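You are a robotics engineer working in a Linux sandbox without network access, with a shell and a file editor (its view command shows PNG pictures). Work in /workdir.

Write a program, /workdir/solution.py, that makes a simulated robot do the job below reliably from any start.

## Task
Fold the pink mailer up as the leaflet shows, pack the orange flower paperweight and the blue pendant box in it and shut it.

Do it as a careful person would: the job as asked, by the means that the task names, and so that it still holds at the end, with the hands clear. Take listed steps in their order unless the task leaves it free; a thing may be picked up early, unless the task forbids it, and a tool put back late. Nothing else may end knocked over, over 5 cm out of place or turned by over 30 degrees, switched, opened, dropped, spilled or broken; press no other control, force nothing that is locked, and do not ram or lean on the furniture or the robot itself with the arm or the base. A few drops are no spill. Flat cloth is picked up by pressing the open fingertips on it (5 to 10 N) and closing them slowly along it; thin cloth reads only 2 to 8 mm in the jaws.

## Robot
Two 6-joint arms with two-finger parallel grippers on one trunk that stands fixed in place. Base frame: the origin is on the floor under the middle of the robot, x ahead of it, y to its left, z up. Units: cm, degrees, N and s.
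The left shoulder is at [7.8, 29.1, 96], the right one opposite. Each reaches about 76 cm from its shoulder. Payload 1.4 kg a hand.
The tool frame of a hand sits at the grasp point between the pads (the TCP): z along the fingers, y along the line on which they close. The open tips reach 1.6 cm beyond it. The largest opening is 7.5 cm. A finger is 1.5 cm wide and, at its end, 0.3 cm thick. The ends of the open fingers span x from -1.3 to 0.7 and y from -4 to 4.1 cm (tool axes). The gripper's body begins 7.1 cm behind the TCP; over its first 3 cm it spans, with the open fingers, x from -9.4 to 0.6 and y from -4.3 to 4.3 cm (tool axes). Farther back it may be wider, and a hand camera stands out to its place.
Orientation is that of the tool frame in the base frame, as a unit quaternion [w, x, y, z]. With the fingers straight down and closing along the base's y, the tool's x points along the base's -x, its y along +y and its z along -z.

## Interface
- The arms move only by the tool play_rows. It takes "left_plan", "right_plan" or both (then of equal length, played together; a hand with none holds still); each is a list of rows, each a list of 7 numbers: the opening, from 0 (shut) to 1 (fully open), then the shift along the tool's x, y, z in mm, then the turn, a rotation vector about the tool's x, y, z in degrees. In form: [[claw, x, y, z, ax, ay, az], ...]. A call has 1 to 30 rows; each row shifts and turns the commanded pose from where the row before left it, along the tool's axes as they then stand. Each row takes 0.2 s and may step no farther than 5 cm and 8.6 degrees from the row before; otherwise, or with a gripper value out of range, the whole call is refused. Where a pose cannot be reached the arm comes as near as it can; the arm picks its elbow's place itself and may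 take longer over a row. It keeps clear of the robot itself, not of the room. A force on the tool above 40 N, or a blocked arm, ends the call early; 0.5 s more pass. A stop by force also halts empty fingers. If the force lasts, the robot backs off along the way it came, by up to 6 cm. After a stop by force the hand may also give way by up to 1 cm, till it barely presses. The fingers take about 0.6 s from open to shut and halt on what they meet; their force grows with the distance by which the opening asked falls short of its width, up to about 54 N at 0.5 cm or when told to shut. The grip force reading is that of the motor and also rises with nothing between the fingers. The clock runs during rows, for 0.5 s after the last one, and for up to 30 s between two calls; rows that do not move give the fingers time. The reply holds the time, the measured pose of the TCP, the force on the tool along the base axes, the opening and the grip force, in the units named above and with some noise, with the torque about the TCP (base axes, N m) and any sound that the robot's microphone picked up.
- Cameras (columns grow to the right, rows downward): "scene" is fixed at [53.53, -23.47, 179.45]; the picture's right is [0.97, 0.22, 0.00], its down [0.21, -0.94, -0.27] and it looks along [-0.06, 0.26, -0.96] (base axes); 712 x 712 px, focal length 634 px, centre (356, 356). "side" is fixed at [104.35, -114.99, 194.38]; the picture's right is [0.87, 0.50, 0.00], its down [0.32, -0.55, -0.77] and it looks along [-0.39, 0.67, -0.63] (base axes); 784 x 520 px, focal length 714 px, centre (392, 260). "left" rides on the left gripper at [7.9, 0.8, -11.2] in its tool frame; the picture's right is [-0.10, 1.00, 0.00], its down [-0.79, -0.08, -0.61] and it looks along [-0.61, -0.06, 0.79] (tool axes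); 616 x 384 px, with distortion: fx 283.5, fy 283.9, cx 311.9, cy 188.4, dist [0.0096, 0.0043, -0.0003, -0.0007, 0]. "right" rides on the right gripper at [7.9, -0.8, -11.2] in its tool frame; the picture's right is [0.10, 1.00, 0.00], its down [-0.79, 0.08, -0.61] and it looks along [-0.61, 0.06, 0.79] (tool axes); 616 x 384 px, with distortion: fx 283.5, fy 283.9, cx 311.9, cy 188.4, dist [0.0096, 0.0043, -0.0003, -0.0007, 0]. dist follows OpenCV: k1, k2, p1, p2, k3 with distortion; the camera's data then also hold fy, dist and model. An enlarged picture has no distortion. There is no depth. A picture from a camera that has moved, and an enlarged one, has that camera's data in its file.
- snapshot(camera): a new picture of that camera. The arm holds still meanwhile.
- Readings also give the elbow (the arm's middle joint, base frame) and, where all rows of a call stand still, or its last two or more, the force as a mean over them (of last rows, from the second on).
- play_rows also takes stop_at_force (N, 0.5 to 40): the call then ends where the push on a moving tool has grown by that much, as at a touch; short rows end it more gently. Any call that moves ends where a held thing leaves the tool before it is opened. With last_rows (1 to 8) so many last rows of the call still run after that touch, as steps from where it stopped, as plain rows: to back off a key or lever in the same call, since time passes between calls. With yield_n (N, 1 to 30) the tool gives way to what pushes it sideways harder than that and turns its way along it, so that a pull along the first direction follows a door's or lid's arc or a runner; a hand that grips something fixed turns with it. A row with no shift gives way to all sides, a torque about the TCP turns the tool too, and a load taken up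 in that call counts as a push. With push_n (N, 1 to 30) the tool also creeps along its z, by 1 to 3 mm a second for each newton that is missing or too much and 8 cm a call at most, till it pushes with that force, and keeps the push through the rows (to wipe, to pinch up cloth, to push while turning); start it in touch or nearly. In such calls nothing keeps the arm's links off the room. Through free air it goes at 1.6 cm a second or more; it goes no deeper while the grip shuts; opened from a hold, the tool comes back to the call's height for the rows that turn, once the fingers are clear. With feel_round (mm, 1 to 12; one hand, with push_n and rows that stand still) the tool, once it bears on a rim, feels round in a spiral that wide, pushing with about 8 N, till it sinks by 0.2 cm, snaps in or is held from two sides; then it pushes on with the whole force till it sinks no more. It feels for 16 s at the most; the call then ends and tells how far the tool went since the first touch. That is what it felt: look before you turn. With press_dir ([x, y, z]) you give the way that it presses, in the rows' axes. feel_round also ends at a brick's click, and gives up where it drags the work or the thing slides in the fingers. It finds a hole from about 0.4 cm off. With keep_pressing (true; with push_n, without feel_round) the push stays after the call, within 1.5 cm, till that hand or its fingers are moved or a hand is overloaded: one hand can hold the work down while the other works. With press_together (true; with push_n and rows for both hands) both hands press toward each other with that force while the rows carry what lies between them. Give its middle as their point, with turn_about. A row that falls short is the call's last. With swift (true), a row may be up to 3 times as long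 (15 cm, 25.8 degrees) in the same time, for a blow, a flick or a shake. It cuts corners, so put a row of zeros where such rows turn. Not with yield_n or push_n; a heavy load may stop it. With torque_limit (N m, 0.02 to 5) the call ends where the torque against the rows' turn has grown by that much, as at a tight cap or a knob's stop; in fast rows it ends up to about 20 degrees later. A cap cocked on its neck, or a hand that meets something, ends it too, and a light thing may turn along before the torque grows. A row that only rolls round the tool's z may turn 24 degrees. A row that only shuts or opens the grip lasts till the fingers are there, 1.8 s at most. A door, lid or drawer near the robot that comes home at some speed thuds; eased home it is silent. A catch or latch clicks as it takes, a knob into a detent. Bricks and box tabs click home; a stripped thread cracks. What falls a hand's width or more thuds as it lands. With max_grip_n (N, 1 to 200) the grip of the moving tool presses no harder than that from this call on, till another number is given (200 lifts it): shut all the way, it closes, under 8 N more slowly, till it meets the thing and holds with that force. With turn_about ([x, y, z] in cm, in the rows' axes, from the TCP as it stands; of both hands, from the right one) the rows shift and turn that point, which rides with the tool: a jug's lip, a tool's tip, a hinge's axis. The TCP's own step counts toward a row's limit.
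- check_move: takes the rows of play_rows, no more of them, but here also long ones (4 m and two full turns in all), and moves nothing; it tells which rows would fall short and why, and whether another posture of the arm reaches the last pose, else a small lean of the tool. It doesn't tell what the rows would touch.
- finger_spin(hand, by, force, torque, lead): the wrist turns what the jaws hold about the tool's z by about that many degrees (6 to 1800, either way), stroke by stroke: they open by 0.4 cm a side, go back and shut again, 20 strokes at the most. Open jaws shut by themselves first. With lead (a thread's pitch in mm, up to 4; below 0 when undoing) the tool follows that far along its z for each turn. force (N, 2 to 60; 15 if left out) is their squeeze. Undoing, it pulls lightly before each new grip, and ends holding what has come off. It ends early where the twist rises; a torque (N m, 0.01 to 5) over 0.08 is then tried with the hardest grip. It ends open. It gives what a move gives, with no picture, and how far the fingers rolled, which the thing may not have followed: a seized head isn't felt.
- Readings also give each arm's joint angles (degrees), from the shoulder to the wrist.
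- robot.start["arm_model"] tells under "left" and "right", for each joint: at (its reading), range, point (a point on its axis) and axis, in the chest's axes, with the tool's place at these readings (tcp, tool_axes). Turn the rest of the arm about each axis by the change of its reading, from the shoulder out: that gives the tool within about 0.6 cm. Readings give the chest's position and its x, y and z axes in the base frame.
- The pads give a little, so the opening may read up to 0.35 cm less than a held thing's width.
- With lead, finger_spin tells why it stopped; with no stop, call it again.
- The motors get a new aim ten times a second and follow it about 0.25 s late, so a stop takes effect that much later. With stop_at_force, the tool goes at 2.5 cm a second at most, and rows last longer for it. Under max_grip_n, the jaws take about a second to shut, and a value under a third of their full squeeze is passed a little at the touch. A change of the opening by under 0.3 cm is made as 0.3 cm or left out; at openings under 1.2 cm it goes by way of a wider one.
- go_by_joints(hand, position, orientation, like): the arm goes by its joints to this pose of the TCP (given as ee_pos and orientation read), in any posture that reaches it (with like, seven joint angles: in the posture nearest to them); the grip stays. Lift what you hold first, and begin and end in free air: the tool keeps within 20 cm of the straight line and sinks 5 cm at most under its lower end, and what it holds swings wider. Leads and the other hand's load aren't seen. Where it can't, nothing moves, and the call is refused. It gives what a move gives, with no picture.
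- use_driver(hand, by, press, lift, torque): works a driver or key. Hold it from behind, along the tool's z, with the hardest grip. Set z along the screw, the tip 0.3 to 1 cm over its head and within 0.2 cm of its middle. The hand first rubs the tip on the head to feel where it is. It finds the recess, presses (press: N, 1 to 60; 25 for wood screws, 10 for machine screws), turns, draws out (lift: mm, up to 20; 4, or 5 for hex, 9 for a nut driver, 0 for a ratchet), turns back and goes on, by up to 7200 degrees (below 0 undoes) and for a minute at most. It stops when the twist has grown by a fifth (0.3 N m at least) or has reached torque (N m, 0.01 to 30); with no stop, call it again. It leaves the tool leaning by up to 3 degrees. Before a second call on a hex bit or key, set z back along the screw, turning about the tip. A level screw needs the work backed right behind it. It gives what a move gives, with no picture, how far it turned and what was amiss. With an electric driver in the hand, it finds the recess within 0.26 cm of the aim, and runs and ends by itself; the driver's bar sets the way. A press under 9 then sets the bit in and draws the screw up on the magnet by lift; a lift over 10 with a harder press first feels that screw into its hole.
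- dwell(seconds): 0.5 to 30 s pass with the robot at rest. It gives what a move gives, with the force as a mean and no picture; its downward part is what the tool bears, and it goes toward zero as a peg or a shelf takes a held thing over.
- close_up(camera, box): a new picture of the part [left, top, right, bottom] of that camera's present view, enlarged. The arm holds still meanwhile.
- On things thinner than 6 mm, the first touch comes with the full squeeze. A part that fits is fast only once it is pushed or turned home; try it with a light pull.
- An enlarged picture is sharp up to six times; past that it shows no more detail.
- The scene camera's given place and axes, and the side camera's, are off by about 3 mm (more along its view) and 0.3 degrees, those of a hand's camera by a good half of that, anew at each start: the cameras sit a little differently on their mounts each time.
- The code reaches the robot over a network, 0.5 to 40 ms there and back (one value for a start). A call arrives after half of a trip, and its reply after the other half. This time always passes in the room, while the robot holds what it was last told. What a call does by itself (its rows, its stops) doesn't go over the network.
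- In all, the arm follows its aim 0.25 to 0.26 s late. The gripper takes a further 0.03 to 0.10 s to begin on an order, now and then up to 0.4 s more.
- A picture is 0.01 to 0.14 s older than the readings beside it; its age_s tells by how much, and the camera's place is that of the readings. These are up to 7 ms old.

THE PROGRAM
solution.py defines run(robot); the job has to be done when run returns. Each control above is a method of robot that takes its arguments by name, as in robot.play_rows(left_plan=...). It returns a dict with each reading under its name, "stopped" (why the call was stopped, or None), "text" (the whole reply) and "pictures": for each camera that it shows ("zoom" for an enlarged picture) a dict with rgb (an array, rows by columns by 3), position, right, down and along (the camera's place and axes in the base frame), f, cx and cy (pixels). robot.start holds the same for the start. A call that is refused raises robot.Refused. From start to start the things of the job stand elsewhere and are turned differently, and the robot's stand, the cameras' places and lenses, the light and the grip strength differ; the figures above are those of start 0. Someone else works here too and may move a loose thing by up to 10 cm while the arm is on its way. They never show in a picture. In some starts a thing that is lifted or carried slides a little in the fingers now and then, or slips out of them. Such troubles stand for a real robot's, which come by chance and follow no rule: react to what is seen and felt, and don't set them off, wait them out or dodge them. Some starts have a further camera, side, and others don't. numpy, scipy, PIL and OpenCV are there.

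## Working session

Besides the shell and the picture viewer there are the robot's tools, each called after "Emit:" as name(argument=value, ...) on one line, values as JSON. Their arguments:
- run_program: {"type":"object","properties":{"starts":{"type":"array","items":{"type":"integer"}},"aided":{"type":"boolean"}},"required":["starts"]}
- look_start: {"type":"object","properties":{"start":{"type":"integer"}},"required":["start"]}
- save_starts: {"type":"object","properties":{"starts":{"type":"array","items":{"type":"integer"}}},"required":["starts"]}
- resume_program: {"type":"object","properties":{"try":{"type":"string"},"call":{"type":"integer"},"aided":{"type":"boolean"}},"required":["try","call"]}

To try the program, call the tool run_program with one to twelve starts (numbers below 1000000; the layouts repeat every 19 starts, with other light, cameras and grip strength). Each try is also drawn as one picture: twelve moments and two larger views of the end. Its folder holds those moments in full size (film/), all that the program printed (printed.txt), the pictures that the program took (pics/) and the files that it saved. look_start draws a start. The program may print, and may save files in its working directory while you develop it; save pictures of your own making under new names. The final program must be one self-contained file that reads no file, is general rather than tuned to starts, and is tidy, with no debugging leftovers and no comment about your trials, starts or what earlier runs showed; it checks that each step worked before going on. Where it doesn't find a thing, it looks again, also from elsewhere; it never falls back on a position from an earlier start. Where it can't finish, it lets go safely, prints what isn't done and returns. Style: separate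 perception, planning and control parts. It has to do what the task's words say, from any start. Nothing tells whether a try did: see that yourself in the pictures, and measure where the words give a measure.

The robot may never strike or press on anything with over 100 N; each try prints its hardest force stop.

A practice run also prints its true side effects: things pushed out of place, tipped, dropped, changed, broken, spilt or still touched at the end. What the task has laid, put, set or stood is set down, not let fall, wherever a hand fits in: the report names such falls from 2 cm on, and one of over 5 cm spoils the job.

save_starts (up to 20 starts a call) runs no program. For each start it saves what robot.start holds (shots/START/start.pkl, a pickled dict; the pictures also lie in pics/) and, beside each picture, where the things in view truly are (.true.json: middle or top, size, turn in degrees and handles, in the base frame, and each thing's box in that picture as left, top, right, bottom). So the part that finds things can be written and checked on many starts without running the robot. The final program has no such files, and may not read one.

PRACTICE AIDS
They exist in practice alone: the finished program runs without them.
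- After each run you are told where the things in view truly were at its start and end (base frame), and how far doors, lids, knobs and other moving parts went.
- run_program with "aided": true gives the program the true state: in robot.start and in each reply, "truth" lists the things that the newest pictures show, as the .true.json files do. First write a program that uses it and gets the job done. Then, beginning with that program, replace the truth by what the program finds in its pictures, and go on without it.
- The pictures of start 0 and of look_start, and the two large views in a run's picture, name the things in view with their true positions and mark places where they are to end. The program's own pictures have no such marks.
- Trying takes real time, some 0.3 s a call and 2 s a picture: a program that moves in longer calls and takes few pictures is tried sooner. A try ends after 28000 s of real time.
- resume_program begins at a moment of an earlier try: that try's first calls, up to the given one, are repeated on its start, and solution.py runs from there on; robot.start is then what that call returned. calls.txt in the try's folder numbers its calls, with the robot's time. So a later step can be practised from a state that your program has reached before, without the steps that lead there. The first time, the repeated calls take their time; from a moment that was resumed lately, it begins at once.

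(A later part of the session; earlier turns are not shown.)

Emit:
run_program(starts=[0,2,5,14,15,7], aided=true)

```text
start 0: the program ran to its end; ended at 562 s after 312 calls; force stops 2, the hardest at 40 N; side effects: none; picture: runs/083_start0/film.png
truly, at the start (base frame, cm): pink mailer middle [39.1, 13.8, 74.1], turned -58.0 degrees; orange flower paperweight middle [53.4, -9.9, 76.2], turned -124.0 degrees; pink mailer inside top [39.4, 14.0, 74.3], turned -58.0 degrees; blue pendant box middle [62.1, -15.8, 76.1], turned -119.0 degrees; pink mailer left front ear middle [26.9, 18.8, 74.1], turned to -0.0 degrees (shut 90.0, open 0.0); pink mailer front wall middle [32.5, 9.6, 74.1], turned to 0.0 degrees (shut 90.0, open 0.0); pink mailer left outer wall middle [33.0, 23.5, 74.1], turned to -0.0 degrees (shut 90.0, open 0.0); pink mailer left wall top middle [31.4, 26.0, 74.1], turned to -0.0 degrees (shut 90.0, open 0.0); pink mailer left inner wall middle [29.9, 28.5, 74.1], turned to -0.0 degrees (shut 90.0, open 0.0); pink mailer left back ear middle [39.9, 26.9, 74.1], turned to 0.0 degrees (shut 90.0, open 0.0); pink mailer back wall middle [45.7, 17.9, 74.1], turned to -0.0 degrees (shut 90.0, open 0.0); pink mailer right front ear middle [38.2, 0.6, 74.1], turned to -0.0 degrees (shut 90.0, open 0.0); pink mailer right outer wall middle [45.2, 4.0, 74.1], turned to -0.0 degrees (shut 90.0, open 0.0); pink mailer right wall top middle [46.7, 1.5, 74.1], turned to -0.0 degrees (shut 90.0, open 0.0); pink mailer left lid wing middle [47.1, 30.1, 74.1], turned to 0.0 degrees (shut 90.0, open 0.0); pink mailer right back ear middle [51.2, 8.7, 74.1], turned to 0.0 degrees (shut 90.0, open 0.0)
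truly, at the end (base frame, cm): pink mailer middle [36.9, 11.6, 74.1], turned -75.0 degrees; orange flower paperweight middle [53.4, -9.9, 76.2], turned -124.0 degrees; pink mailer inside top [37.3, 11.7, 74.3], turned -75.0 degrees; blue pendant box middle [62.1, -15.8, 76.1], turned -119.0 degrees; pink mailer left lid wing middle [46.8, 24.2, 81.1], turned to 0.3 degrees (shut 90.0, open 0.0); pink mailer left front ear middle [28.1, 19.8, 76.8], turned to -38.2 degrees (shut 90.0, open 0.0); pink mailer left inner wall middle [32.4, 28.3, 74.2], turned to -0.0 degrees (shut 90.0, open 0.0); pink mailer left back ear middle [40.3, 23.4, 76.6], turned to 26.0 degrees (shut 90.0, open 0.0); pink mailer left wall top middle [33.1, 25.5, 74.2], turned to -0.0 degrees (shut 90.0, open 0.0); pink mailer left outer wall middle [33.9, 22.7, 74.2], turned to 0.2 degrees (shut 90.0, open 0.0); pink mailer tuck flap middle [54.5, 16.3, 85.9], turned to -0.0 degrees (shut 90.0, open 0.0); pink mailer lid middle [49.3, 14.9, 81.1], turned to -0.4 degrees (shut 90.0, open 0.0); pink mailer front wall middle [32.2, 10.3, 76.8], turned to 94.2 degrees (shut 90.0, open 0.0); pink mailer back wall middle [43.8, 13.4, 75.9], turned to 42.3 degrees (shut 90.0, open 0.0); pink mailer right lid wing middle [51.8, 5.7, 81.1], turned to 0.0 degrees (shut 90.0, open 0.0); pink mailer right inner wall middle [41.5, -5.2, 74.2], turned to -0.0 degrees (shut 90.0, open 0.0)
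truly, parts that move: pink mailer left front ear turns from 90 (shut) to 0 (open) degrees: -0 at the start, -68.6 to -0 on the way, -38.2 at the end; pink mailer front wall turns from 90 (shut) to 0 (open) degrees: 0 at the start, 0 to 157.8 on the way, 94.2 at the end; pink mailer left outer wall turns from 90 (shut) to 0 (open) degrees: -0 at the start, -0 to 0.3 on the way, 0.2 at the end; pink mailer left wall top turns from 90 (shut) to 0 (open) degrees: -0 at the start, -0 to -0 on the way, -0 at the end; pink mailer left inner wall turns from 90 (shut) to 0 (open) degrees: -0 at the start, -0 to -0 on the way, -0 at the end; pink mailer left back ear turns from 90 (shut) to 0 (open) degrees: 0 at the start, 0 to 47.8 on the way, 26 at the end; pink mailer back wall turns from 90 (shut) to 0 (open) degrees: -0 at the start, -0 to 80.4 on the way, 42.3 at the end; pink mailer right front ear turns from 90 (shut) to 0 (open) degrees: -0 at the start, -68.6 to -0 on the way, -38.2 at the end
r arm; short by 1.8 cm and 3.0 degrees)', 'right hand out of reach, approached as far as the arm can: row 1 (row 1: the arm would meet the other arm; short by 0.9 cm and 3.0 degrees)', 'stopped in row 1 (left hand): the arm was blocked (hand on something outside); the commanded pose is now the measured one']
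LOOK [ 48.38  27.67 -28.74] FW=37 LWT=-1 LLW=-1 cpu 2.3
TRUE [ 48.2  27.3 -29. ] FW=37 | err [0.18 0.37 0.26] 
MARK 205  stage 1 t 0 real 374
STEP fold up the front wall
  plan right 14
LOOK [ 48.73  28.07 -27.19] FW=95 RFE=-3 RBE=-2 ROW=-1 cpu 1.8
TRUE [ 48.6  27.6 -27. ] FW=94 RFE=-38 LFE=-38 | err [ 0.13  0.47 -0.19] RFE=35 LFE=38
MARK 234  stage 1 t 0 real 434
STAGE fold up the back wall
STEP raise the edge of the left back ear
  plan left 15
   in_place [-0.   -0.   -0.06] 0.73 430
LOOK [ 48.56  28.16 -28.04] FW=94 BW=-1 L=1 RFE=-4 RBE=-3 ROW=-2 LBE=17 LOW=-2 LIW=1 cpu 1.6
TRUE [ 48.4  27.7 -28. ] FW=94 RFE=-38 LFE=-38 LBE=19 | err [ 0.16  0.46 -0.04] RFE=34 LFE=39
MARK 250  stage 2 t 0 real 468
STEP fold the back wall to 52 degrees
   find_place [ 38.  12. -78.] cpu 0.9
  move to [ 38.  12. -78.]
   plan_move (array([ 43.4 ,  19.84, -52.24]), 'left', np.float64(0.4), [array([-3.  , -4.92,  3.29])]) cpu 0.3
   in_place [ 0.   -0.02 -0.01] 0.76 370
LOOK [ 42.92  19.61 -51.66] FW=95 TF=1 RFE=-3 RBE=-3 ROW=-2 RLW=-1 LFE=-2 LBE=17 LIW=1 cpu 1.2
TRUE [ 42.7  19.1 -52. ] FW=94 RFE=-38 LFE=-38 LBE=19 | err [0.22 0.51 0.34] RFE=36 RBE=-3 LFE=36
MARK 262  stage 2 t 0 real 486
   plan_move (array([ 38.,  12., -78.]), 'left', np.float64(0.4), [array([-3.  , -4.9 ,  3.29])]) cpu 0.3
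   in_place [-0.    0.    0.02] 0.76 420
LOOK [ 37.48  11.97 -77.43] FW=95 TF=1 RFE=-2 RBE=-3 ROW=-2 RLW=-2 LFE=-4 LBE=19 cpu 1.3
TRUE [ 37.3  11.5 -78. ] FW=94 RFE=-38 LFE=-38 LBE=19 | err [0.18 0.47 0.57] RFE=36 RBE=-3 LFE=34
MARK 274  stage 2 t 0 real 503
  plan left 21
   in_place [ 0.    0.01 -0.01] 0.93 391
LOOK [ 37.48  11.92 -77.52] FW=95 BW=20 RFE=-3 RBE=-2 ROW=-2 RWT=1 RLW=-1 LFE=-6 LBE=26 LOW=1 LWT=-1 LLW=1 cpu 3.1
TRUE [ 37.3  11.5 -78. ] FW=94 BW=20 RFE=-38 LFE=-38 LBE=26 | err [0.18 0.42 0.48] RFE=36 LFE=33
MARK 293  stage 2 t 0 real 554
STEP fold the back wall to 88 degrees
  plan left 28
   in_place [-0.    0.02 -0.01] 0.86 362
LOOK [ 37.19  11.97 -74.74] FW=95 BW=43 L=-1 RFE=-3 RBE=-1 ROW=-1 RWT=1 LFE=-6 LBE=27 LOW=1 LWT=-1 LLW=1 cpu 3.2
TRUE [ 36.9  11.6 -75. ] FW=94 BW=42 RFE=-38 LFE=-38 LBE=26 | err [0.29 0.37 0.26] RFE=35 LFE=33
MARK 312  stage 2 t 0 real 610

start 2: the program ran to its end; ended at 481 s after 268 calls; force stops 0; side effects: none; picture: runs/083_start2/film.png
truly, at the start (base frame, cm): pink mailer middle [32.1, 16.1, 74.1], turned -15.0 degrees; orange flower paperweight middle [55.0, -10.1, 76.2], turned -26.0 degrees; pink mailer inside top [32.2, 16.5, 74.3], turned -15.0 degrees; blue pendant box middle [59.6, -0.7, 76.1], turned -21.0 degrees; pink mailer back wall middle [34.1, 23.7, 74.1], turned to -0.0 degrees (shut 90.0, open 0.0); pink mailer right back ear middle [44.4, 20.8, 74.1], turned to 0.0 degrees (shut 90.0, open 0.0); pink mailer right outer wall middle [43.2, 13.2, 74.1], turned to -0.0 degrees (shut 90.0, open 0.0); pink mailer front wall middle [30.1, 8.6, 74.1], turned to 0.0 degrees (shut 90.0, open 0.0); pink mailer lid middle [36.1, 31.0, 74.1], turned to -0.0 degrees (shut 90.0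, open 0.0); pink mailer left back ear middle [23.7, 26.3, 74.1], turned to 0.0 degrees (shut 90.0, open 0.0); pink mailer right wall top middle [46.1, 12.4, 74.1], turned to -0.0 degrees (shut 90.0, open 0.0); pink mailer left outer wall middle [21.0, 19.0, 74.1], turned to -0.0 degrees (shut 90.0, open 0.0); pink mailer right lid wing middle [45.4, 28.7, 74.1], turned to 0.0 degrees (shut 90.0, open 0.0); pink mailer right front ear middle [40.5, 6.0, 74.1], turned to -0.0 degrees (shut 90.0, open 0.0); pink mailer right inner wall middle [48.9, 11.7, 74.1], turned to -0.0 degrees (shut 90.0, open 0.0); pink mailer left lid wing middle [26.8, 33.6, 74.1], turned to 0.0 degrees (shut 90.0, open 0.0)
truly, at the end (base frame, cm): pink mailer middle [37.2, 10.9, 74.1], turned -79.0 degrees; orange flower paperweight middle [55.0, -10.1, 76.2], turned -26.0 degrees; pink mailer inside top [37.6, 11.0, 74.3], turned -79.0 degrees; blue pendant box middle [59.6, -0.7, 76.1], turned -21.0 degrees; pink mailer left lid wing middle [47.3, 22.6, 81.9], turned to -1.1 degrees (shut 90.0, open 0.0); pink mailer left front ear middle [28.8, 19.8, 76.7], turned to -39.5 degrees (shut 90.0, open 0.0); pink mailer left inner wall middle [34.0, 28.0, 74.2], turned to 0.0 degrees (shut 90.0, open 0.0); pink mailer left wall top middle [34.5, 25.2, 74.2], turned to 0.0 degrees (shut 90.0, open 0.0); pink mailer left back ear middle [41.2, 22.4, 76.7], turned to 26.3 degrees (shut 90.0, open 0.0); pink mailer left outer wall middle [35.1, 22.2, 74.2], turned to 0.5 degrees (shut 90.0, open 0.0); pink mailer tuck flap middle [53.7, 14.0, 87.2], turned to 0.1 degrees (shut 90.0, open 0.0); pink mailer lid middle [49.0, 13.1, 81.8], turned to -0.4 degrees (shut 90.0, open 0.0); pink mailer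 front wall middle [32.1, 10.0, 76.8], turned to 89.7 degrees (shut 90.0, open 0.0); pink mailer back wall middle [44.0, 12.2, 76.1], turned to 48.5 degrees (shut 90.0, open 0.0); pink mailer right inner wall middle [40.4, -6.2, 74.2], turned to -0.0 degrees (shut 90.0, open 0.0); mailer leaflet middle [64.2, 37.7, 87.3], turned -50.0 degrees
truly, parts that move: pink mailer back wall turns from 90 (shut) to 0 (open) degrees: -0 at the start, -0 to 90.6 on the way, 48.5 at the end; pink mailer right back ear turns from 90 (shut) to 0 (open) degrees: 0 at the start, 0 to 0.2 on the way, 0.1 at the end; pink mailer right outer wall turns from 90 (shut) to 0 (open) degrees: -0 at the start, -0 to 0.2 on the way, 0.1 at the end; pink mailer front wall turns from 90 (shut) to 0 (open) degrees: 0 at the start, 0 to 159 on the way, 89.7 at the end; pink mailer lid turns from 90 (shut) to 0 (open) degrees: -0 at the start, -0.5 to 0.1 on the way, -0.4 at the end; pink mailer left back ear turns from 90 (shut) to 0 (open) degrees: 0 at the start, 0 to 49.8 on the way, 26.3 at the end; pink mailer right wall top turns from 90 (shut) to 0 (open) degrees: -0 at the start, -0 to -0 on the way, -0 at the end; pink mailer left outer wall turns from 90 (shut) to 0 (open) degrees: -0 at the start, -0 to 0.6 on the way, 0.5 at the end
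 [0.01 0.   0.02] 0.77 450
LOOK [ 32.31  17.92 -13.63] FW=95 BW=-1 L=2 TF=-2 RFE=-3 RBE=-1 ROW=-2 RWT=2 RIW=2 RLW=-1 LFE=-3 LBE=16 LOW=-1 LWT=2 LIW=2 LLW=-1 cpu 1.5
TRUE [ 32.   17.6 -14. ] FW=94 RFE=-40 LFE=-40 LBE=18 | err [0.31 0.32 0.37] RFE=37 LFE=37
MARK 171  stage 2 t 0 real 287
STEP fold the back wall to 52 degrees
   find_place [ 34.  18. -78.] cpu 0.9
  move to [ 34.  18. -78.]
   plan_move (array([ 33.16,  17.96, -45.81]), 'left', np.float64(0.7), [array([ 3.  , -4.88,  3.29])]) cpu 0.3
   in_place [ 0.   -0.01 -0.  ] 0.72 396
LOOK [ 33.21  17.51 -47.38] FW=94 L=1 RFE=-3 RBE=-2 ROW=-2 RWT=1 RIW=1 RLW=-1 LFE=-3 LBE=17 cpu 1.2
TRUE [ 32.9  17.2 -48. ] FW=94 RFE=-40 LFE=-40 LBE=18 | err [0.31 0.31 0.62] RFE=37 LFE=37
MARK 183  stage 2 t 0 real 311
   plan_move (array([ 34.,  18., -78.]), 'left', np.float64(0.4), [array([-3.  , -4.92,  3.29])]) cpu 0.3
   in_place [ 0.01 -0.01  0.06] 0.68 409
LOOK [ 33.56  17.04 -79.89] FW=93 RFE=-2 RBE=-2 ROW=-2 RWT=1 RLW=-2 LFE=-2 LBE=19 cpu 1.2
TRUE [ 33.3  16.7 -80. ] FW=93 RFE=-40 LFE=-40 LBE=18 | err [0.26 0.34 0.11] RFE=37 LFE=38
MARK 195  stage 2 t 0 real 331
  plan left 20
   in_place [ 0.01  0.01 -0.03] 0.69 534
LOOK [ 33.62  16.95 -80.59] FW=94 RFE=-2 ROW=2 RWT=2 RLW=-2 LFE=-1 LBE=28 LOW=3 LIW=1 cpu 3.7
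TRUE [ 33.7  16.7 -81. ] FW=92 BW=22 RFE=-40 LFE=-40 LBE=25 | err [-0.08  0.25  0.41] BW=-22 RFE=38 LFE=39 LOW=3
MARK 216  stage 2 t 0 real 390
STEP fold the back wall to 52 degrees
  plan left 19
   in_place [ 0.03  0.08 -0.04] 0.58 433
LOOK [ 33.36  16.91 -76.98] FW=93 BW=28 RFE=-2 RBE=-1 RLW=-1 LBE=27 LOW=1 cpu 3.2
TRUE [ 33.1  16.6 -77. ] FW=92 BW=28 RFE=-40 LFE=-40 LBE=25 | err [0.26 0.31 0.02] RFE=38 LFE=39
MARK 235  stage 2 t 0 real 444
STEP fold the back wall to 88 degrees
   find_place [ 38.  12. -78.] cpu 2.0
  move to [ 38.  12. -78.]
   plan_move (array([ 38.,  12., -78.]), 'left', np.float64(0.3), [array([-3.  , -4.99,  3.3 ])]) cpu 0.3
   in_place [-0.01  0.01 -0.02] 0.72 407
LOOK [ 37.56  11.36 -79.86] FW=90 BW=28 L=-1 TF=1 RFE=-4 RBE=-1 RIW=-1 LFE=-2 LBE=26 LOW=1 cpu 1.3
TRUE [ 37.3  11.  -80. ] FW=90 BW=27 RFE=-40 LFE=-40 LBE=25 | err [0.26 0.36 0.14] RFE=36 LFE=37
MARK 247  stage 2 t 0 real 468
  plan left 21
   in_place [-0.01 -0.    0.01] 0.71 434
LOOK [ 37.42  11.28 -79.26] FW=90 BW=49 L=-1 TF=1 RFE=-5 RIW=-1 RLW=1 LFE=-4 LBE=26 LOW=2 LWT=-1 cpu 3.5
TRUE [ 37.2  10.9 -79. ] FW=90 BW=48 RFE=-40 LFE=-40 LBE=26 LLW=-1 | err [ 0.22  0.38 -0.26] RFE=34 LFE=36
MARK 268  stage 2 t 0 real 526

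start 5: the program ran to its end; ended at 219 s after 152 calls; force stops 0; side effects: none; picture: runs/083_start5/film.png
truly, at the start (base frame, cm): pink mailer middle [34.5, 20.2, 74.2], turned -128.0 degrees; orange flower paperweight middle [35.7, -9.7, 76.2], turned -130.0 degrees; pink mailer inside top [34.8, 20.0, 74.3], turned -128.0 degrees; blue pendant box middle [43.7, -16.4, 76.1], turned -125.0 degrees; pink mailer back wall middle [40.7, 15.4, 74.2], turned to 0.0 degrees (shut 90.0, open 0.0); pink mailer front wall middle [28.3, 24.9, 74.2], turned to -0.0 degrees (shut 90.0, open 0.0); pink mailer right outer wall middle [27.5, 11.1, 74.2], turned to -0.0 degrees (shut 90.0, open 0.0); pink mailer left outer wall middle [41.5, 29.3, 74.2], turned to 0.0 degrees (shut 90.0, open 0.0); pink mailer right back ear middle [34.0, 7.0, 74.2], turned to -0.0 degrees (shut 90.0, open 0.0); pink mailer right front ear middle [21.9, 16.4, 74.2], turned to -0.0 degrees (shut 90.0, open 0.0); pink mailer left back ear middle [47.1, 24.0, 74.1], turned to 0.0 degrees (shut 90.0, open 0.0); pink mailer left front ear middle [34.9, 33.4, 74.2], turned to -0.0 degrees (shut 90.0, open 0.0); pink mailer right wall top middle [25.7, 8.7, 74.2], turned to -0.0 degrees (shut 90.0, open 0.0); pink mailer left wall top middle [43.3, 31.7, 74.2], turned to 0.0 degrees (shut 90.0, open 0.0); pink mailer lid middle [46.7, 10.8, 74.1], turned to -0.0 degrees (shut 90.0, open 0.0); pink mailer right inner wall middle [23.9, 6.4, 74.2], turned to -0.0 degrees (shut 90.0, open 0.0)
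truly, at the end (base frame, cm): pink mailer middle [36.1, 20.5, 74.2], turned -128.0 degrees; orange flower paperweight middle [35.7, -9.7, 76.2], turned -130.0 degrees; pink mailer inside top [36.4, 20.3, 74.3], turned -128.0 degrees; blue pendant box middle [43.7, -16.4, 76.1], turned -125.0 degrees; pink mailer left front ear middle [36.7, 33.7, 74.2], turned to 0.1 degrees (shut 90.0, open 0.0); pink mailer front wall middle [30.0, 25.3, 74.2], turned to -0.0 degrees (shut 90.0, open 0.0); pink mailer left outer wall middle [43.2, 29.6, 74.2], turned to 0.1 degrees (shut 90.0, open 0.0); pink mailer left wall top middle [45.0, 31.9, 74.2], turned to -0.0 degrees (shut 90.0, open 0.0); pink mailer right front ear middle [23.5, 16.8, 74.2], turned to 0.1 degrees (shut 90.0, open 0.0); pink mailer left inner wall middle [46.8, 34.2, 74.2], turned to 0.0 degrees (shut 90.0, open 0.0); pink mailer left back ear middle [48.8, 24.3, 74.2], turned to 0.0 degrees (shut 90.0, open 0.0); pink mailer back wall middle [42.3, 15.7, 74.2], turned to -0.0 degrees (shut 90.0, open 0.0); pink mailer right outer wall middle [29.0, 11.5, 74.2], turned to -0.0 degrees (shut 90.0, open 0.0); purple gift board middle [40.3, -13.5, 74.5], turned -130.0 degrees; pink mailer right wall top middle [27.2, 9.1, 74.2], turned to 0.0 degrees (shut 90.0, open 0.0); pink mailer right back ear middle [35.5, 7.4, 74.2], turned to 0.0 degrees (shut 90.0, open 0.0)
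truly, parts that move: pink mailer back wall turns from 90 (shut) to 0 (open) degrees: 0 at the start, -0.1 to 0 on the way, -0 at the end; pink mailer front wall turns from 90 (shut) to 0 (open) degrees: -0 at the start, -0 to 0.5 on the way, -0 at the end; pink mailer right outer wall turns from 90 (shut) to 0 (open) degrees: -0 at the start, -0 to 0.1 on the way, -0 at the end; pink mailer left outer wall turns from 90 (shut) to 0 (open) degrees: 0 at the start, 0 to 0.1 on the way, 0.1 at the end; pink mailer right back ear turns from 90 (shut) to 0 (open) degrees: -0 at the start, -0 to -0 on the way, 0 at the end; pink mailer right front ear turns from 90 (shut) to 0 (open) degrees: -0 at the start, -0 to 0.1 on the way, 0.1 at the end; pink mailer left back ear turns from 90 (shut) to 0 (open) degrees: 0 at the start, 0 to 0 on the way, 0 at the end; pink mailer left front ear turns from 90 (shut) to 0 (open) degrees: -0 at the start, -0 to 0.1 on the way, 0.1 at the end
7. ]  | err [0.46 0.2  0.2 ] FW=3
MARK 108  stage 1 t 0 real 168
STEP raise the edge of the front wall
  plan left 5
   in_place [-0. -0. -0.] 0.86 552
TEXT 114 ["left hand out of reach, approached as far as the arm can: row 2 (row 2: the arm would meet the robot's body; short by 0.5 cm and 1.0 degrees)"]
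TEXT 115 ["left hand out of reach, approached as far as the arm can: row 1 (row 1: the arm would meet the robot's body; short by 2.2 cm and 4.0 degrees)"]
TEXT 116 ["left hand out of reach, approached as far as the arm can: row 1 (row 1: the arm would meet the robot's body; short by 1.1 cm and 2.0 degrees)"]
LOOK [  34.26   20.14 -125.78] FW=3 BW=-1 L=1 RFE=-2 LBE=2 LOW=2 LWT=-1 LIW=-1 cpu 1.7
TRUE [  33.8   19.9 -126. ]  | err [0.46 0.24 0.22] 
MARK 124  stage 1 t 0 real 194
STEP raise the edge of the front wall
  plan left 5
TEXT 126 ["left hand out of reach, approached as far as the arm can: row 1 (row 1: the arm would meet the robot's body; short by 0.4 cm and 0.0 degrees)"]
TEXT 127 ["left hand out of reach, approached as far as the arm can: row 1 (row 1: the arm would meet the robot's body; short by 0.8 cm and 2.0 degrees)"]
TEXT 128 ["left hand out of reach, approached as far as the arm can: row 1 (row 1: the arm would meet the robot's body; short by 1.1 cm and 1.0 degrees)"]
TEXT 129 ["left hand out of reach, approached as far as the arm can: row 1 (row 1: the arm would meet the robot's body; short by 0.8 cm and 1.0 degrees)"]
LOOK [  35.3    20.17 -126.22] FW=2 BW=-1 L=1 RFE=-2 LBE=1 LOW=2 LWT=-2 LIW=-1 cpu 1.8
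TRUE [  34.8   19.9 -126. ]  | err [ 0.5   0.27 -0.22] 
MARK 137  stage 1 t 0 real 220
STEP raise the edge of the front wall
  plan left 4
TEXT 142 ["left hand out of reach, approached as far as the arm can: row 2 (row 2: the arm would meet the robot's body; short by 0.8 cm and 2.0 degrees)"]
TEXT 143 ["left hand out of reach, approached as far as the arm can: row 1 (row 1: the arm would meet the robot's body; short by 2.3 cm and 5.0 degrees)"]
TEXT 144 ["left hand out of reach, approached as far as the arm can: row 1 (row 1: the arm would meet the robot's body; short by 0.8 cm and 2.0 degrees)"]
TEXT 147 ['stopped in row 2 (left hand): the arm was blocked (hand on something outside); the commanded pose is now the measured one']
LOOK [  36.59   20.78 -127.94] FW=3 L=1 RFE=-2 LBE=2 LOW=3 LWT=-2 LIW=-1 cpu 1.7
TRUE [  36.1   20.5 -128. ]  | err [0.49 0.28 0.06] 
MARK 152  stage 1 t 0 real 247
STUCK failed to raise the edge of the front wall

start 14: the program ran to its end; ended at 428 s after 227 calls; force stops 2, the hardest at 48 N; side effects: none; picture: runs/083_start14/film.png
truly, at the start (base frame, cm): pink mailer middle [22.6, 9.7, 74.1], turned -50.0 degrees; orange flower paperweight middle [57.6, 11.7, 76.2], turned 161.0 degrees; pink mailer inside top [22.9, 10.0, 74.3], turned -50.0 degrees; blue pendant box middle [54.2, 1.8, 76.1], turned 166.0 degrees; pink mailer right inner wall middle [33.7, -3.6, 74.1], turned to 0.0 degrees (shut 90.0, open 0.0); pink mailer right wall top middle [31.8, -1.4, 74.1], turned to 0.0 degrees (shut 90.0, open 0.0); pink mailer right outer wall middle [29.9, 0.9, 74.1], turned to -0.0 degrees (shut 90.0, open 0.0); pink mailer right front ear middle [23.5, -3.4, 74.1], turned to -0.0 degrees (shut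 90.0, open 0.0); pink mailer lid middle [34.4, 19.6, 74.1], turned to -0.0 degrees (shut 90.0, open 0.0); pink mailer tuck flap middle [40.0, 24.2, 74.1], turned to -0.0 degrees (shut 90.0, open 0.0); pink mailer back wall middle [28.6, 14.7, 74.1], turned to -0.0 degrees (shut 90.0, open 0.0); pink mailer left lid wing middle [28.4, 27.0, 74.1], turned to 0.0 degrees (shut 90.0, open 0.0); pink mailer right back ear middle [35.3, 6.4, 74.1], turned to 0.0 degrees (shut 90.0, open 0.0); pink mailer right lid wing middle [40.6, 12.2, 74.1], turned to 0.0 degrees (shut 90.0, open 0.0); pink mailer left back ear middle [21.6, 22.9, 74.1], turned to 0.0 degrees (shut 90.0, open 0.0); pink mailer front wall middle [16.6, 4.8, 74.1], turned to -0.0 degrees (shut 90.0, open 0.0)
truly, at the end (base frame, cm): pink mailer middle [31.3, 17.8, 74.2], turned 4.0 degrees; orange flower paperweight middle [57.6, 11.7, 76.2], turned 161.0 degrees; pink mailer inside top [31.3, 18.2, 74.3], turned 4.0 degrees; blue pendant box middle [54.2, 1.7, 76.1], turned 166.0 degrees; pink mailer lid middle [30.1, 33.2, 74.1], turned to 0.0 degrees (shut 90.0, open 0.0); pink mailer back wall middle [30.7, 25.6, 74.1], turned to -0.0 degrees (shut 90.0, open 0.0); pink mailer tuck flap middle [29.6, 40.5, 74.2], turned to 0.0 degrees (shut 90.0, open 0.0); pink mailer right lid wing middle [39.7, 34.0, 74.2], turned to 0.0 degrees (shut 90.0, open 0.0); pink mailer left lid wing middle [20.5, 32.6, 74.2], turned to 0.1 degrees (shut 90.0, open 0.0); pink mailer right back ear middle [41.4, 26.3, 74.2], turned to 0.1 degrees (shut 90.0, open 0.0); pink mailer left back ear middle [20.0, 24.6, 74.2], turned to 0.2 degrees (shut 90.0, open 0.0); pink mailer right outer wall middle [42.8, 18.7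, 74.2], turned to 0.0 degrees (shut 90.0, open 0.0); pink mailer front wall middle [31.8, 10.9, 76.1], turned to 48.4 degrees (shut 90.0, open 0.0); pink mailer left outer wall middle [19.8, 16.9, 74.2], turned to 0.2 degrees (shut 90.0, open 0.0); pink mailer right wall top middle [45.7, 18.9, 74.2], turned to -0.0 degrees (shut 90.0, open 0.0); pink mailer left wall top middle [16.9, 16.7, 74.2], turned to 0.0 degrees (shut 90.0, open 0.0)
truly, parts that move: pink mailer right inner wall turns from 90 (shut) to 0 (open) degrees: 0 at the start, 0 to 0.1 on the way, 0 at the end; pink mailer right wall top turns from 90 (shut) to 0 (open) degrees: 0 at the start, -0.1 to 0 on the way, -0 at the end; pink mailer right outer wall turns from 90 (shut) to 0 (open) degrees: -0 at the start, -0 to 0.1 on the way, 0 at the end; pink mailer right front ear turns from 90 (shut) to 0 (open) degrees: -0 at the start, -0 to -0 on the way, 0 at the end; pink mailer lid turns from 90 (shut) to 0 (open) degrees: -0 at the start, -0 to 0.2 on the way, 0 at the end; pink mailer tuck flap turns from 90 (shut) to 0 (open) degrees: -0 at the start, -0 to -0 on the way, 0 at the end; pink mailer back wall turns from 90 (shut) to 0 (open) degrees: -0 at the start, -0 to 6.4 on the way, -0 at the end; pink mailer left lid wing turns from 90 (shut) to 0 (open) degrees: 0 at the start, 0 to 0.1 on the way, 0.1 at the end
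rees)"]
TEXT 160 ["left hand out of reach, approached as far as the arm can: row 1 (row 1: the arm would meet the robot's body; short by 2.0 cm and 4.0 degrees)"]
TEXT 161 ["left hand out of reach, approached as far as the arm can: row 2 (row 2: the arm would meet the robot's body; short by 0.9 cm and 2.0 degrees)"]
TEXT 162 ["left hand out of reach, approached as far as the arm can: row 1 (row 1: the arm would meet the robot's body; short by 2.4 cm and 5.0 degrees)"]
TEXT 163 ["left hand out of reach, approached as far as the arm can: row 1 (row 1: the arm would meet the robot's body; short by 2.9 cm and 6.0 degrees)"]
TEXT 164 ["left hand out of reach, approached as far as the arm can: row 1 (row 1: the arm would meet the robot's body; short by 2.2 cm and 5.0 degrees)"]
TEXT 165 ["left hand out of reach, approached as far as the arm can: row 1 (row 1: the arm would meet the robot's body; short by 2.2 cm and 5.0 degrees)"]
TEXT 167 ["left hand out of reach, approached as far as the arm can: row 1 (row 1: the arm would meet the robot's body; short by 1.3 cm and 3.0 degrees)"]
TEXT 168 ["left hand out of reach, approached as far as the arm can: row 1 (row 1: the arm would meet the robot's body; short by 0.7 cm and 1.0 degrees)"]
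TEXT 169 ["left hand out of reach, approached as far as the arm can: row 1 (row 1: the arm would meet the robot's body; short by 0.7 cm and 1.0 degrees)"]
LOOK [ 30.64  16.61 -42.07] FW=47 BW=-1 L=1 RBE=-1 ROW=-2 RWT=1 RIW=1 RLW=-1 LLW=1 cpu 1.6
TRUE [ 31.   16.9 -42. ] FW=48 | err [-0.36 -0.29 -0.07] 
MARK 175  stage 1 t 0 real 356
STEP fold up the front wall
  plan right 10
   in_place [-0.29 -0.45  0.85] 0.85 305
Trying to fold up the front wall: the mailer isn't where it was
LOOK [ 30.24  15.86 -40.67] FW=47 BW=-1 TF=1 RBE=-1 ROW=-2 RWT=1 RIW=1 LLW=1 cpu 1.6
TRUE [ 30.6  16.2 -41. ] FW=48 | err [-0.36 -0.34  0.33] 
MARK 182  stage 1 t 0 real 373
STEP fold up the front wall
  plan right 10
TEXT 185 ['stopped in row 5 (left hand): the force on the tool passed its limit at 43 N (the readings are from after the stop); the commanded pose is now the measured one']
LOOK [31.   17.87  3.95] FW=43 ROW=-1 RIW=1 RLW=-2 LIW=2 cpu 2.2
TRUE [31.3 18.2  4. ] FW=43 | err [-0.3  -0.33 -0.05] 
MARK 203  stage 1 t 0 real 425
STEP fold up the front wall
  plan right 9
LOOK [31.06 17.42  4.45] FW=49 RLW=-2 LBE=1 LIW=2 cpu 2.2
TRUE [31.3 17.8  4. ] FW=48 | err [-0.24 -0.38  0.45] 
MARK 227  stage 1 t 0 real 475
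STUCK failed to fold up the front wall

start 15: the program ran to its end; ended at 1115 s after 811 calls; force stops 1, the hardest at 51 N; side effects: none; picture: runs/083_start15/film.png
truly, at the start (base frame, cm): pink mailer middle [30.5, 13.3, 74.1], turned -18.0 degrees; orange flower paperweight middle [49.9, -14.7, 76.2], turned 39.0 degrees; pink mailer inside top [30.6, 13.7, 74.3], turned -18.0 degrees; blue pendant box middle [43.3, -6.6, 76.1], turned 44.0 degrees; pink mailer back wall middle [32.9, 20.7, 74.1], turned to -0.0 degrees (shut 90.0, open 0.0); pink mailer right back ear middle [43.1, 17.3, 74.1], turned to 0.0 degrees (shut 90.0, open 0.0); pink mailer right outer wall middle [41.4, 9.8, 74.1], turned to -0.0 degrees (shut 90.0, open 0.0); pink mailer lid middle [35.2, 28.0, 74.1], turned to -0.0 degrees (shut 90.0, open 0.0); pink mailer right lid wing middle [44.4, 25.1, 74.1], turned to 0.0 degrees (shut 90.0, open 0.0); pink mailer right wall top middle [44.3, 8.9, 74.1], turned to -0.0 degrees (shut 90.0, open 0.0); pink mailer front wall middle [28.1, 5.9, 74.1], turned to 0.0 degrees (shut 90.0, open 0.0); pink mailer left back ear middle [22.6, 23.9, 74.1], turned to 0.0 degrees (shut 90.0, open 0.0); pink mailer right inner wall middle [47.1, 8.0, 74.1], turned to -0.0 degrees (shut 90.0, open 0.0); pink mailer right front ear middle [38.4, 2.7, 74.1], turned to -0.0 degrees (shut 90.0, open 0.0); pink mailer left outer wall middle [19.5, 16.8, 74.1], turned to -0.0 degrees (shut 90.0, open 0.0); pink mailer left lid wing middle [26.1, 31.0, 74.1], turned to 0.0 degrees (shut 90.0, open 0.0)
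truly, at the end (base frame, cm): pink mailer middle [26.7, 17.4, 75.5], turned -100.0 degrees; orange flower paperweight middle [49.9, -14.7, 76.2], turned 39.0 degrees; pink mailer inside top [27.1, 17.4, 75.5], turned -100.0 degrees; blue pendant box middle [43.3, -6.6, 76.1], turned 44.0 degrees; pink mailer left front ear middle [23.9, 28.8, 79.3], turned to -1.1 degrees (shut 90.0, open 0.0); pink mailer left wall top middle [29.2, 31.7, 75.5], turned to -0.0 degrees (shut 90.0, open 0.0); pink mailer left inner wall middle [29.6, 34.6, 75.5], turned to 0.0 degrees (shut 90.0, open 0.0); pink mailer left outer wall middle [28.6, 28.8, 75.5], turned to 0.0 degrees (shut 90.0, open 0.0); pink mailer front wall middle [22.1, 18.2, 79.4], turned to 82.0 degrees (shut 90.0, open 0.0); pink mailer left back ear middle [35.9, 26.5, 75.2], turned to 27.4 degrees (shut 90.0, open 0.0); pink mailer left lid wing middle [43.4, 24.3, 74.2], turned to 0.4 degrees (shut 90.0, open 0.0); pink mailer back wall middle [34.2, 16.1, 74.2], turned to 14.8 degrees (shut 90.0, open 0.0); mailer leaflet middle [56.7, 38.0, 87.3], turned -60.0 degrees; pink mailer right front ear middle [20.2, 7.7, 79.3], turned to -1.1 degrees (shut 90.0, open 0.0); pink mailer lid middle [41.8, 14.9, 74.2], turned to 0.1 degrees (shut 90.0, open 0.0); pink mailer right outer wall middle [24.8, 6.1, 75.5], turned to 0.0 degrees (shut 90.0, open 0.0)
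truly, parts that move: pink mailer back wall turns from 90 (shut) to 0 (open) degrees: -0 at the start, -0 to 33.3 on the way, 14.8 at the end; pink mailer right back ear turns from 90 (shut) to 0 (open) degrees: 0 at the start, 0 to 0.6 on the way, 0.6 at the end; pink mailer right outer wall turns from 90 (shut) to 0 (open) degrees: -0 at the start, -0 to 0.7 on the way, 0 at the end; pink mailer lid turns from 90 (shut) to 0 (open) degrees: -0 at the start, -0 to 0.6 on the way, 0.1 at the end; pink mailer right lid wing turns from 90 (shut) to 0 (open) degrees: 0 at the start, 0 to 0.5 on the way, 0.4 at the end; pink mailer right wall top turns from 90 (shut) to 0 (open) degrees: -0 at the start, -0.1 to -0 on the way, -0 at the end; pink mailer front wall turns from 90 (shut) to 0 (open) degrees: 0 at the start, 0 to 140.7 on the way, 82 at the end; pink mailer left back ear turns from 90 (shut) to 0 (open) degrees: 0 at the start, 0 to 50.8 on the way, 27.4 at the end
e arm can: row 1 (row 1: joint 4 at its end (1 is at the shoulder); short by 1.4 cm and 1.0 degrees)']
LOOK [26.29 27.36 27.58] FW=84 L=1 RFE=-1 ROW=-1 RWT=2 RLW=-1 LFE=-1 LBE=4 LOW=-3 LWT=5 LIW=1 LLW=-1 cpu 1.7
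TRUE [26.4 27.3 28. ] FW=84 RFE=-1 LFE=-1 | err [-0.11  0.06 -0.42] LBE=4 LWT=5
MARK 729  stage 2 t 0 real 923
   plan_move (array([ 25.75,  23.78, -12.14]), 'left', np.float64(0.9), [array([ 3.  , -5.46,  3.28])]) cpu 0.3
   in_place [ 0.04  0.01 -0.01] 0.93 207
LOOK [ 26.16  24.03 -11.8 ] FW=84 BW=-1 L=2 TF=-1 RFE=-2 ROW=-2 RWT=3 RLW=-2 LFE=-1 LBE=2 LOW=-3 LWT=5 LIW=1 cpu 1.1
TRUE [ 26.3  24.  -12. ] FW=83 RFE=-1 LFE=-1 | err [-0.14  0.03  0.2 ] LWT=5
MARK 741  stage 2 t 0 real 942
   plan_move (array([ 25.09,  20.08, -58.7 ]), 'left', np.float64(8.3), [array([ 3.  , -5.5 ,  3.28])]) cpu 0.3
   in_place [-0.03  0.01  0.06] 0.53 231
LOOK [ 25.74  20.95 -58.22] FW=82 L=1 RFE=-1 ROW=-1 RWT=2 RLW=-1 LFE=-1 LBE=1 LOW=-1 LWT=4 cpu 1.1
TRUE [ 25.9  21.  -58. ] FW=82 RFE=-1 LFE=-1 | err [-0.16 -0.05 -0.22] LWT=4
MARK 753  stage 2 t 0 real 963
   plan_move (array([ 26.,  15., -86.]), 'left', np.float64(12.4), [array([-11.5 ,   0.  ,   0.45]), array([17.  ,  0.  ,  0.38])]) cpu 2.5
   in_place [-0.03  0.06 -0.  ] 0.69 192
LOOK [ 27.16  15.87 -81.88] FW=82 RFE=-1 RBE=-1 ROW=-1 RWT=2 RIW=-1 RLW=-1 LFE=-1 LOW=-1 LWT=3 LLW=1 cpu 1.2
TRUE [ 27.3  15.8 -82. ] FW=82 RFE=-1 LFE=-1 | err [-0.14  0.07  0.12] 
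MARK 764  stage 2 t 0 real 988
  plan left 1
   in_place [ 0.01  0.03 -0.02] 0.87 400
LOOK [ 27.61  14.13 -83.68] FW=82 RFE=-1 RWT=1 RIW=-2 RLW=-1 LFE=-1 LBE=16 LWT=3 LIW=-1 cpu 1.5
TRUE [ 27.7  14.1 -84. ] FW=82 RFE=-1 LFE=-1 LBE=14 | err [-0.09  0.03  0.32] 
MARK 780  stage 2 t 0 real 1019
STEP fold the back wall to 52 degrees
   find_place [  26.   18. -102.] cpu 2.8
  move to [  26.   18. -102.]
   plan_move (array([  26.,   18., -102.]), 'left', np.float64(7.4), [array([-17.  ,  -0.  ,   0.33]), array([17.  ,  0.  ,  0.36])]) cpu 2.4
   in_place [0.01 0.   0.07] 0.68 351
LOOK [ 26.31  17.59 -99.02] FW=82 RFE=-1 RBE=-1 RWT=1 RIW=-1 RLW=-2 LBE=16 LWT=2 LIW=-2 cpu 1.2
TRUE [ 26.5  17.6 -99. ] FW=82 RFE=-1 LFE=-1 LBE=14 | err [-0.19 -0.01 -0.02] 
MARK 790  stage 2 t 0 real 1045
  plan left 64
   in_place [-0.    0.02 -0.01] 0.79 415
LOOK [  27.63   17.63 -104.35] FW=84 BW=76 RWT=1 RIW=-2 RLW=-2 LFE=-1 LBE=-3 LWT=2 LIW=-1 cpu 3.4
TRUE [  26.7   17.4 -100. ] FW=82 BW=15 RFE=-1 LFE=-1 LBE=27 | err [ 0.93  0.23 -4.35] BW=62 LBE=-30
MARK 811  stage 2 t 0 real 1095

start 7: the program ran to its end; ended at 559 s after 311 calls; force stops 0; side effects: none; picture: runs/083_start7/film.png
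truly, at the start (base frame, cm): pink mailer middle [48.6, 22.3, 74.2], turned -105.0 degrees; orange flower paperweight middle [45.6, -13.9, 76.2], turned -130.0 degrees; pink mailer inside top [49.0, 22.2, 74.3], turned -105.0 degrees; blue pendant box middle [53.6, -20.6, 76.1], turned -125.0 degrees; pink mailer left front ear middle [43.9, 34.6, 74.1], turned to 0.0 degrees (shut 90.0, open 0.0); pink mailer front wall middle [41.1, 24.3, 74.2], turned to 0.0 degrees (shut 90.0, open 0.0); pink mailer left inner wall middle [53.1, 39.1, 74.2], turned to 0.0 degrees (shut 90.0, open 0.0); pink mailer left wall top middle [52.3, 36.3, 74.2], turned to 0.0 degrees (shut 90.0, open 0.0); pink mailer left outer wall middle [51.6, 33.4, 74.2], turned to 0.0 degrees (shut 90.0, open 0.0); purple gift board middle [50.2, -17.8, 74.5], turned -130.0 degrees
truly, at the end (base frame, cm): pink mailer middle [39.7, 17.9, 74.1], turned -74.0 degrees; orange flower paperweight middle [45.6, -13.9, 76.2], turned -130.0 degrees; pink mailer inside top [40.0, 18.0, 74.3], turned -74.0 degrees; blue pendant box middle [53.6, -20.6, 76.1], turned -125.0 degrees; pink mailer left front ear middle [30.5, 25.8, 76.7], turned to -41.7 degrees (shut 90.0, open 0.0); pink mailer left back ear middle [42.9, 29.7, 76.6], turned to 26.5 degrees (shut 90.0, open 0.0); pink mailer left inner wall middle [34.9, 34.6, 74.2], turned to 0.0 degrees (shut 90.0, open 0.0); pink mailer left wall top middle [35.7, 31.8, 74.2], turned to -0.1 degrees (shut 90.0, open 0.0); pink mailer left outer wall middle [36.5, 28.9, 74.2], turned to 0.0 degrees (shut 90.0, open 0.0); pink mailer front wall middle [34.7, 16.5, 76.8], turned to 91.1 degrees (shut 90.0, open 0.0); pink mailer left lid wing middle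 [50.7, 31.0, 78.2], turned to 0.1 degrees (shut 90.0, open 0.0); pink mailer back wall middle [46.5, 19.8, 75.9], turned to 41.3 degrees (shut 90.0, open 0.0); pink mailer lid middle [53.2, 21.7, 78.1], turned to -35.6 degrees (shut 90.0, open 0.0); pink mailer right front ear middle [36.1, 6.3, 76.7], turned to -41.7 degrees (shut 90.0, open 0.0); purple gift board middle [50.2, -17.8, 74.5], turned -130.0 degrees; pink mailer tuck flap middle [60.2, 23.7, 78.8], turned to -1.3 degrees (shut 90.0, open 0.0)
truly, parts that move: pink mailer left front ear turns from 90 (shut) to 0 (open) degrees: 0 at the start, -74.1 to 0 on the way, -41.7 at the end; pink mailer front wall turns from 90 (shut) to 0 (open) degrees: 0 at the start, 0 to 159.6 on the way, 91.1 at the end; pink mailer left inner wall turns from 90 (shut) to 0 (open) degrees: 0 at the start, 0 to 0.1 on the way, 0 at the end; pink mailer left wall top turns from 90 (shut) to 0 (open) degrees: 0 at the start, -0.1 to 0 on the way, -0.1 at the end; pink mailer left outer wall turns from 90 (shut) to 0 (open) degrees: 0 at the start, -0.1 to 0.8 on the way, 0 at the end; pink mailer right front ear turns from 90 (shut) to 0 (open) degrees: -0 at the start, -74.1 to -0 on the way, -41.7 at the end; pink mailer right outer wall turns from 90 (shut) to 0 (open) degrees: -0 at the start, -0.1 to 0.7 on the way, 0.6 at the end; pink mailer right wall top turns from 90 (shut) to 0 (open) degrees: -0 at the start, -0.1 to -0 on the way, -0.1 at the end
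 and 1.0 degrees)']
TEXT 211 ['left hand out of reach, approached as far as the arm can: row 1 (row 1: the arm would meet the other arm; short by 3.9 cm and 6.0 degrees)', 'right hand out of reach, approached as far as the arm can: row 1 (row 1: the arm would meet the other arm; short by 3.0 cm and 6.0 degrees)', 'stopped in row 2 (left hand): the arm was blocked (hand on something outside); the commanded pose is now the measured one']
LOOK [ 55.67  20.37 -77.67] FW=96 L=2 TF=-1 RFE=-1 RIW=-2 LFE=-2 cpu 1.8
TRUE [ 55.8  20.  -78. ] FW=95 RFE=-42 LFE=-42 | err [-0.13  0.37  0.33] RFE=40 LFE=40
MARK 229  stage 1 t 0 real 437
STAGE fold up the back wall
STEP raise the edge of the left back ear
  plan left 21
   in_place [ 0.02 -0.    0.01] 0.68 428
LOOK [ 55.96  20.73 -77.47] FW=96 BW=-1 L=2 TF=-2 RFE=-2 RIW=-1 RLW=-1 LFE=-3 LBE=19 LLW=-1 cpu 1.6
TRUE [ 56.   20.4 -78. ] FW=95 RFE=-42 LFE=-42 LBE=19 | err [-0.04  0.33  0.53] RFE=39 LFE=38
MARK 245  stage 2 t 0 real 471
STEP fold the back wall to 52 degrees
   find_place [ 40.  18. -78.] cpu 0.8
  move to [ 40.  18. -78.]
   plan_move (array([ 47.98,  19.37, -77.74]), 'left', np.float64(0.7), [array([-3.  , -4.83,  3.28])]) cpu 0.3
   in_place [ 0.01 -0.01  0.04] 0.74 387
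LOOK [ 48.21  19.49 -76.23] FW=96 BW=-1 L=2 TF=-2 RFE=-2 ROW=-2 RWT=1 LFE=-4 LBE=18 LLW=-1 cpu 1.2
TRUE [ 48.2  19.2 -76. ] FW=95 RFE=-42 LFE=-42 LBE=19 | err [ 0.01  0.29 -0.23] RFE=39 LFE=38
MARK 257  stage 2 t 0 real 490
   plan_move (array([ 40.,  18., -78.]), 'left', np.float64(0.5), [array([-3.  , -4.83,  3.28])]) cpu 0.3
   in_place [ 0.   -0.01  0.03] 0.59 433
LOOK [ 40.07  18.18 -76.68] FW=96 BW=-1 L=2 TF=-1 RFE=-2 RBE=-2 ROW=-2 RWT=1 RLW=-1 LFE=-3 LBE=18 LIW=-1 LLW=-1 cpu 1.1
TRUE [ 40.   17.9 -77. ] FW=95 RFE=-42 LFE=-42 LBE=19 | err [0.07 0.28 0.32] RFE=40 LFE=39
MARK 269  stage 2 t 0 real 506
  plan left 5
   in_place [-0.    0.   -0.01] 0.73 520
LOOK [ 40.04  18.17 -76.54] FW=95 BW=23 L=1 TF=-1 RFE=-2 RBE=-2 ROW=-2 RWT=2 RLW=-1 LFE=-2 LBE=27 LLW=-1 cpu 3.7
TRUE [ 40.   17.9 -77. ] FW=95 BW=22 L=-30 RFE=-42 LFE=-42 LBE=26 | err [0.04 0.27 0.46] L=31 RFE=40 LFE=39
MARK 290  stage 2 t 0 real 563
STEP fold the back wall to 88 degrees
  plan left 29
   in_place [-0.01  0.   -0.02] 0.48 465
LOOK [ 39.68  18.14 -74.02] FW=92 BW=40 L=-2 TF=-3 RFE=-2 ROW=-2 RWT=2 LFE=-2 LBE=27 LLW=-2 cpu 3.6
TRUE [ 39.7  17.9 -74. ] FW=91 BW=41 L=-36 TF=-1 RFE=-42 LFE=-42 LBE=26 | err [-0.02  0.24 -0.02] L=33 RFE=40 LFE=40
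MARK 311  stage 2 t 0 real 622
```

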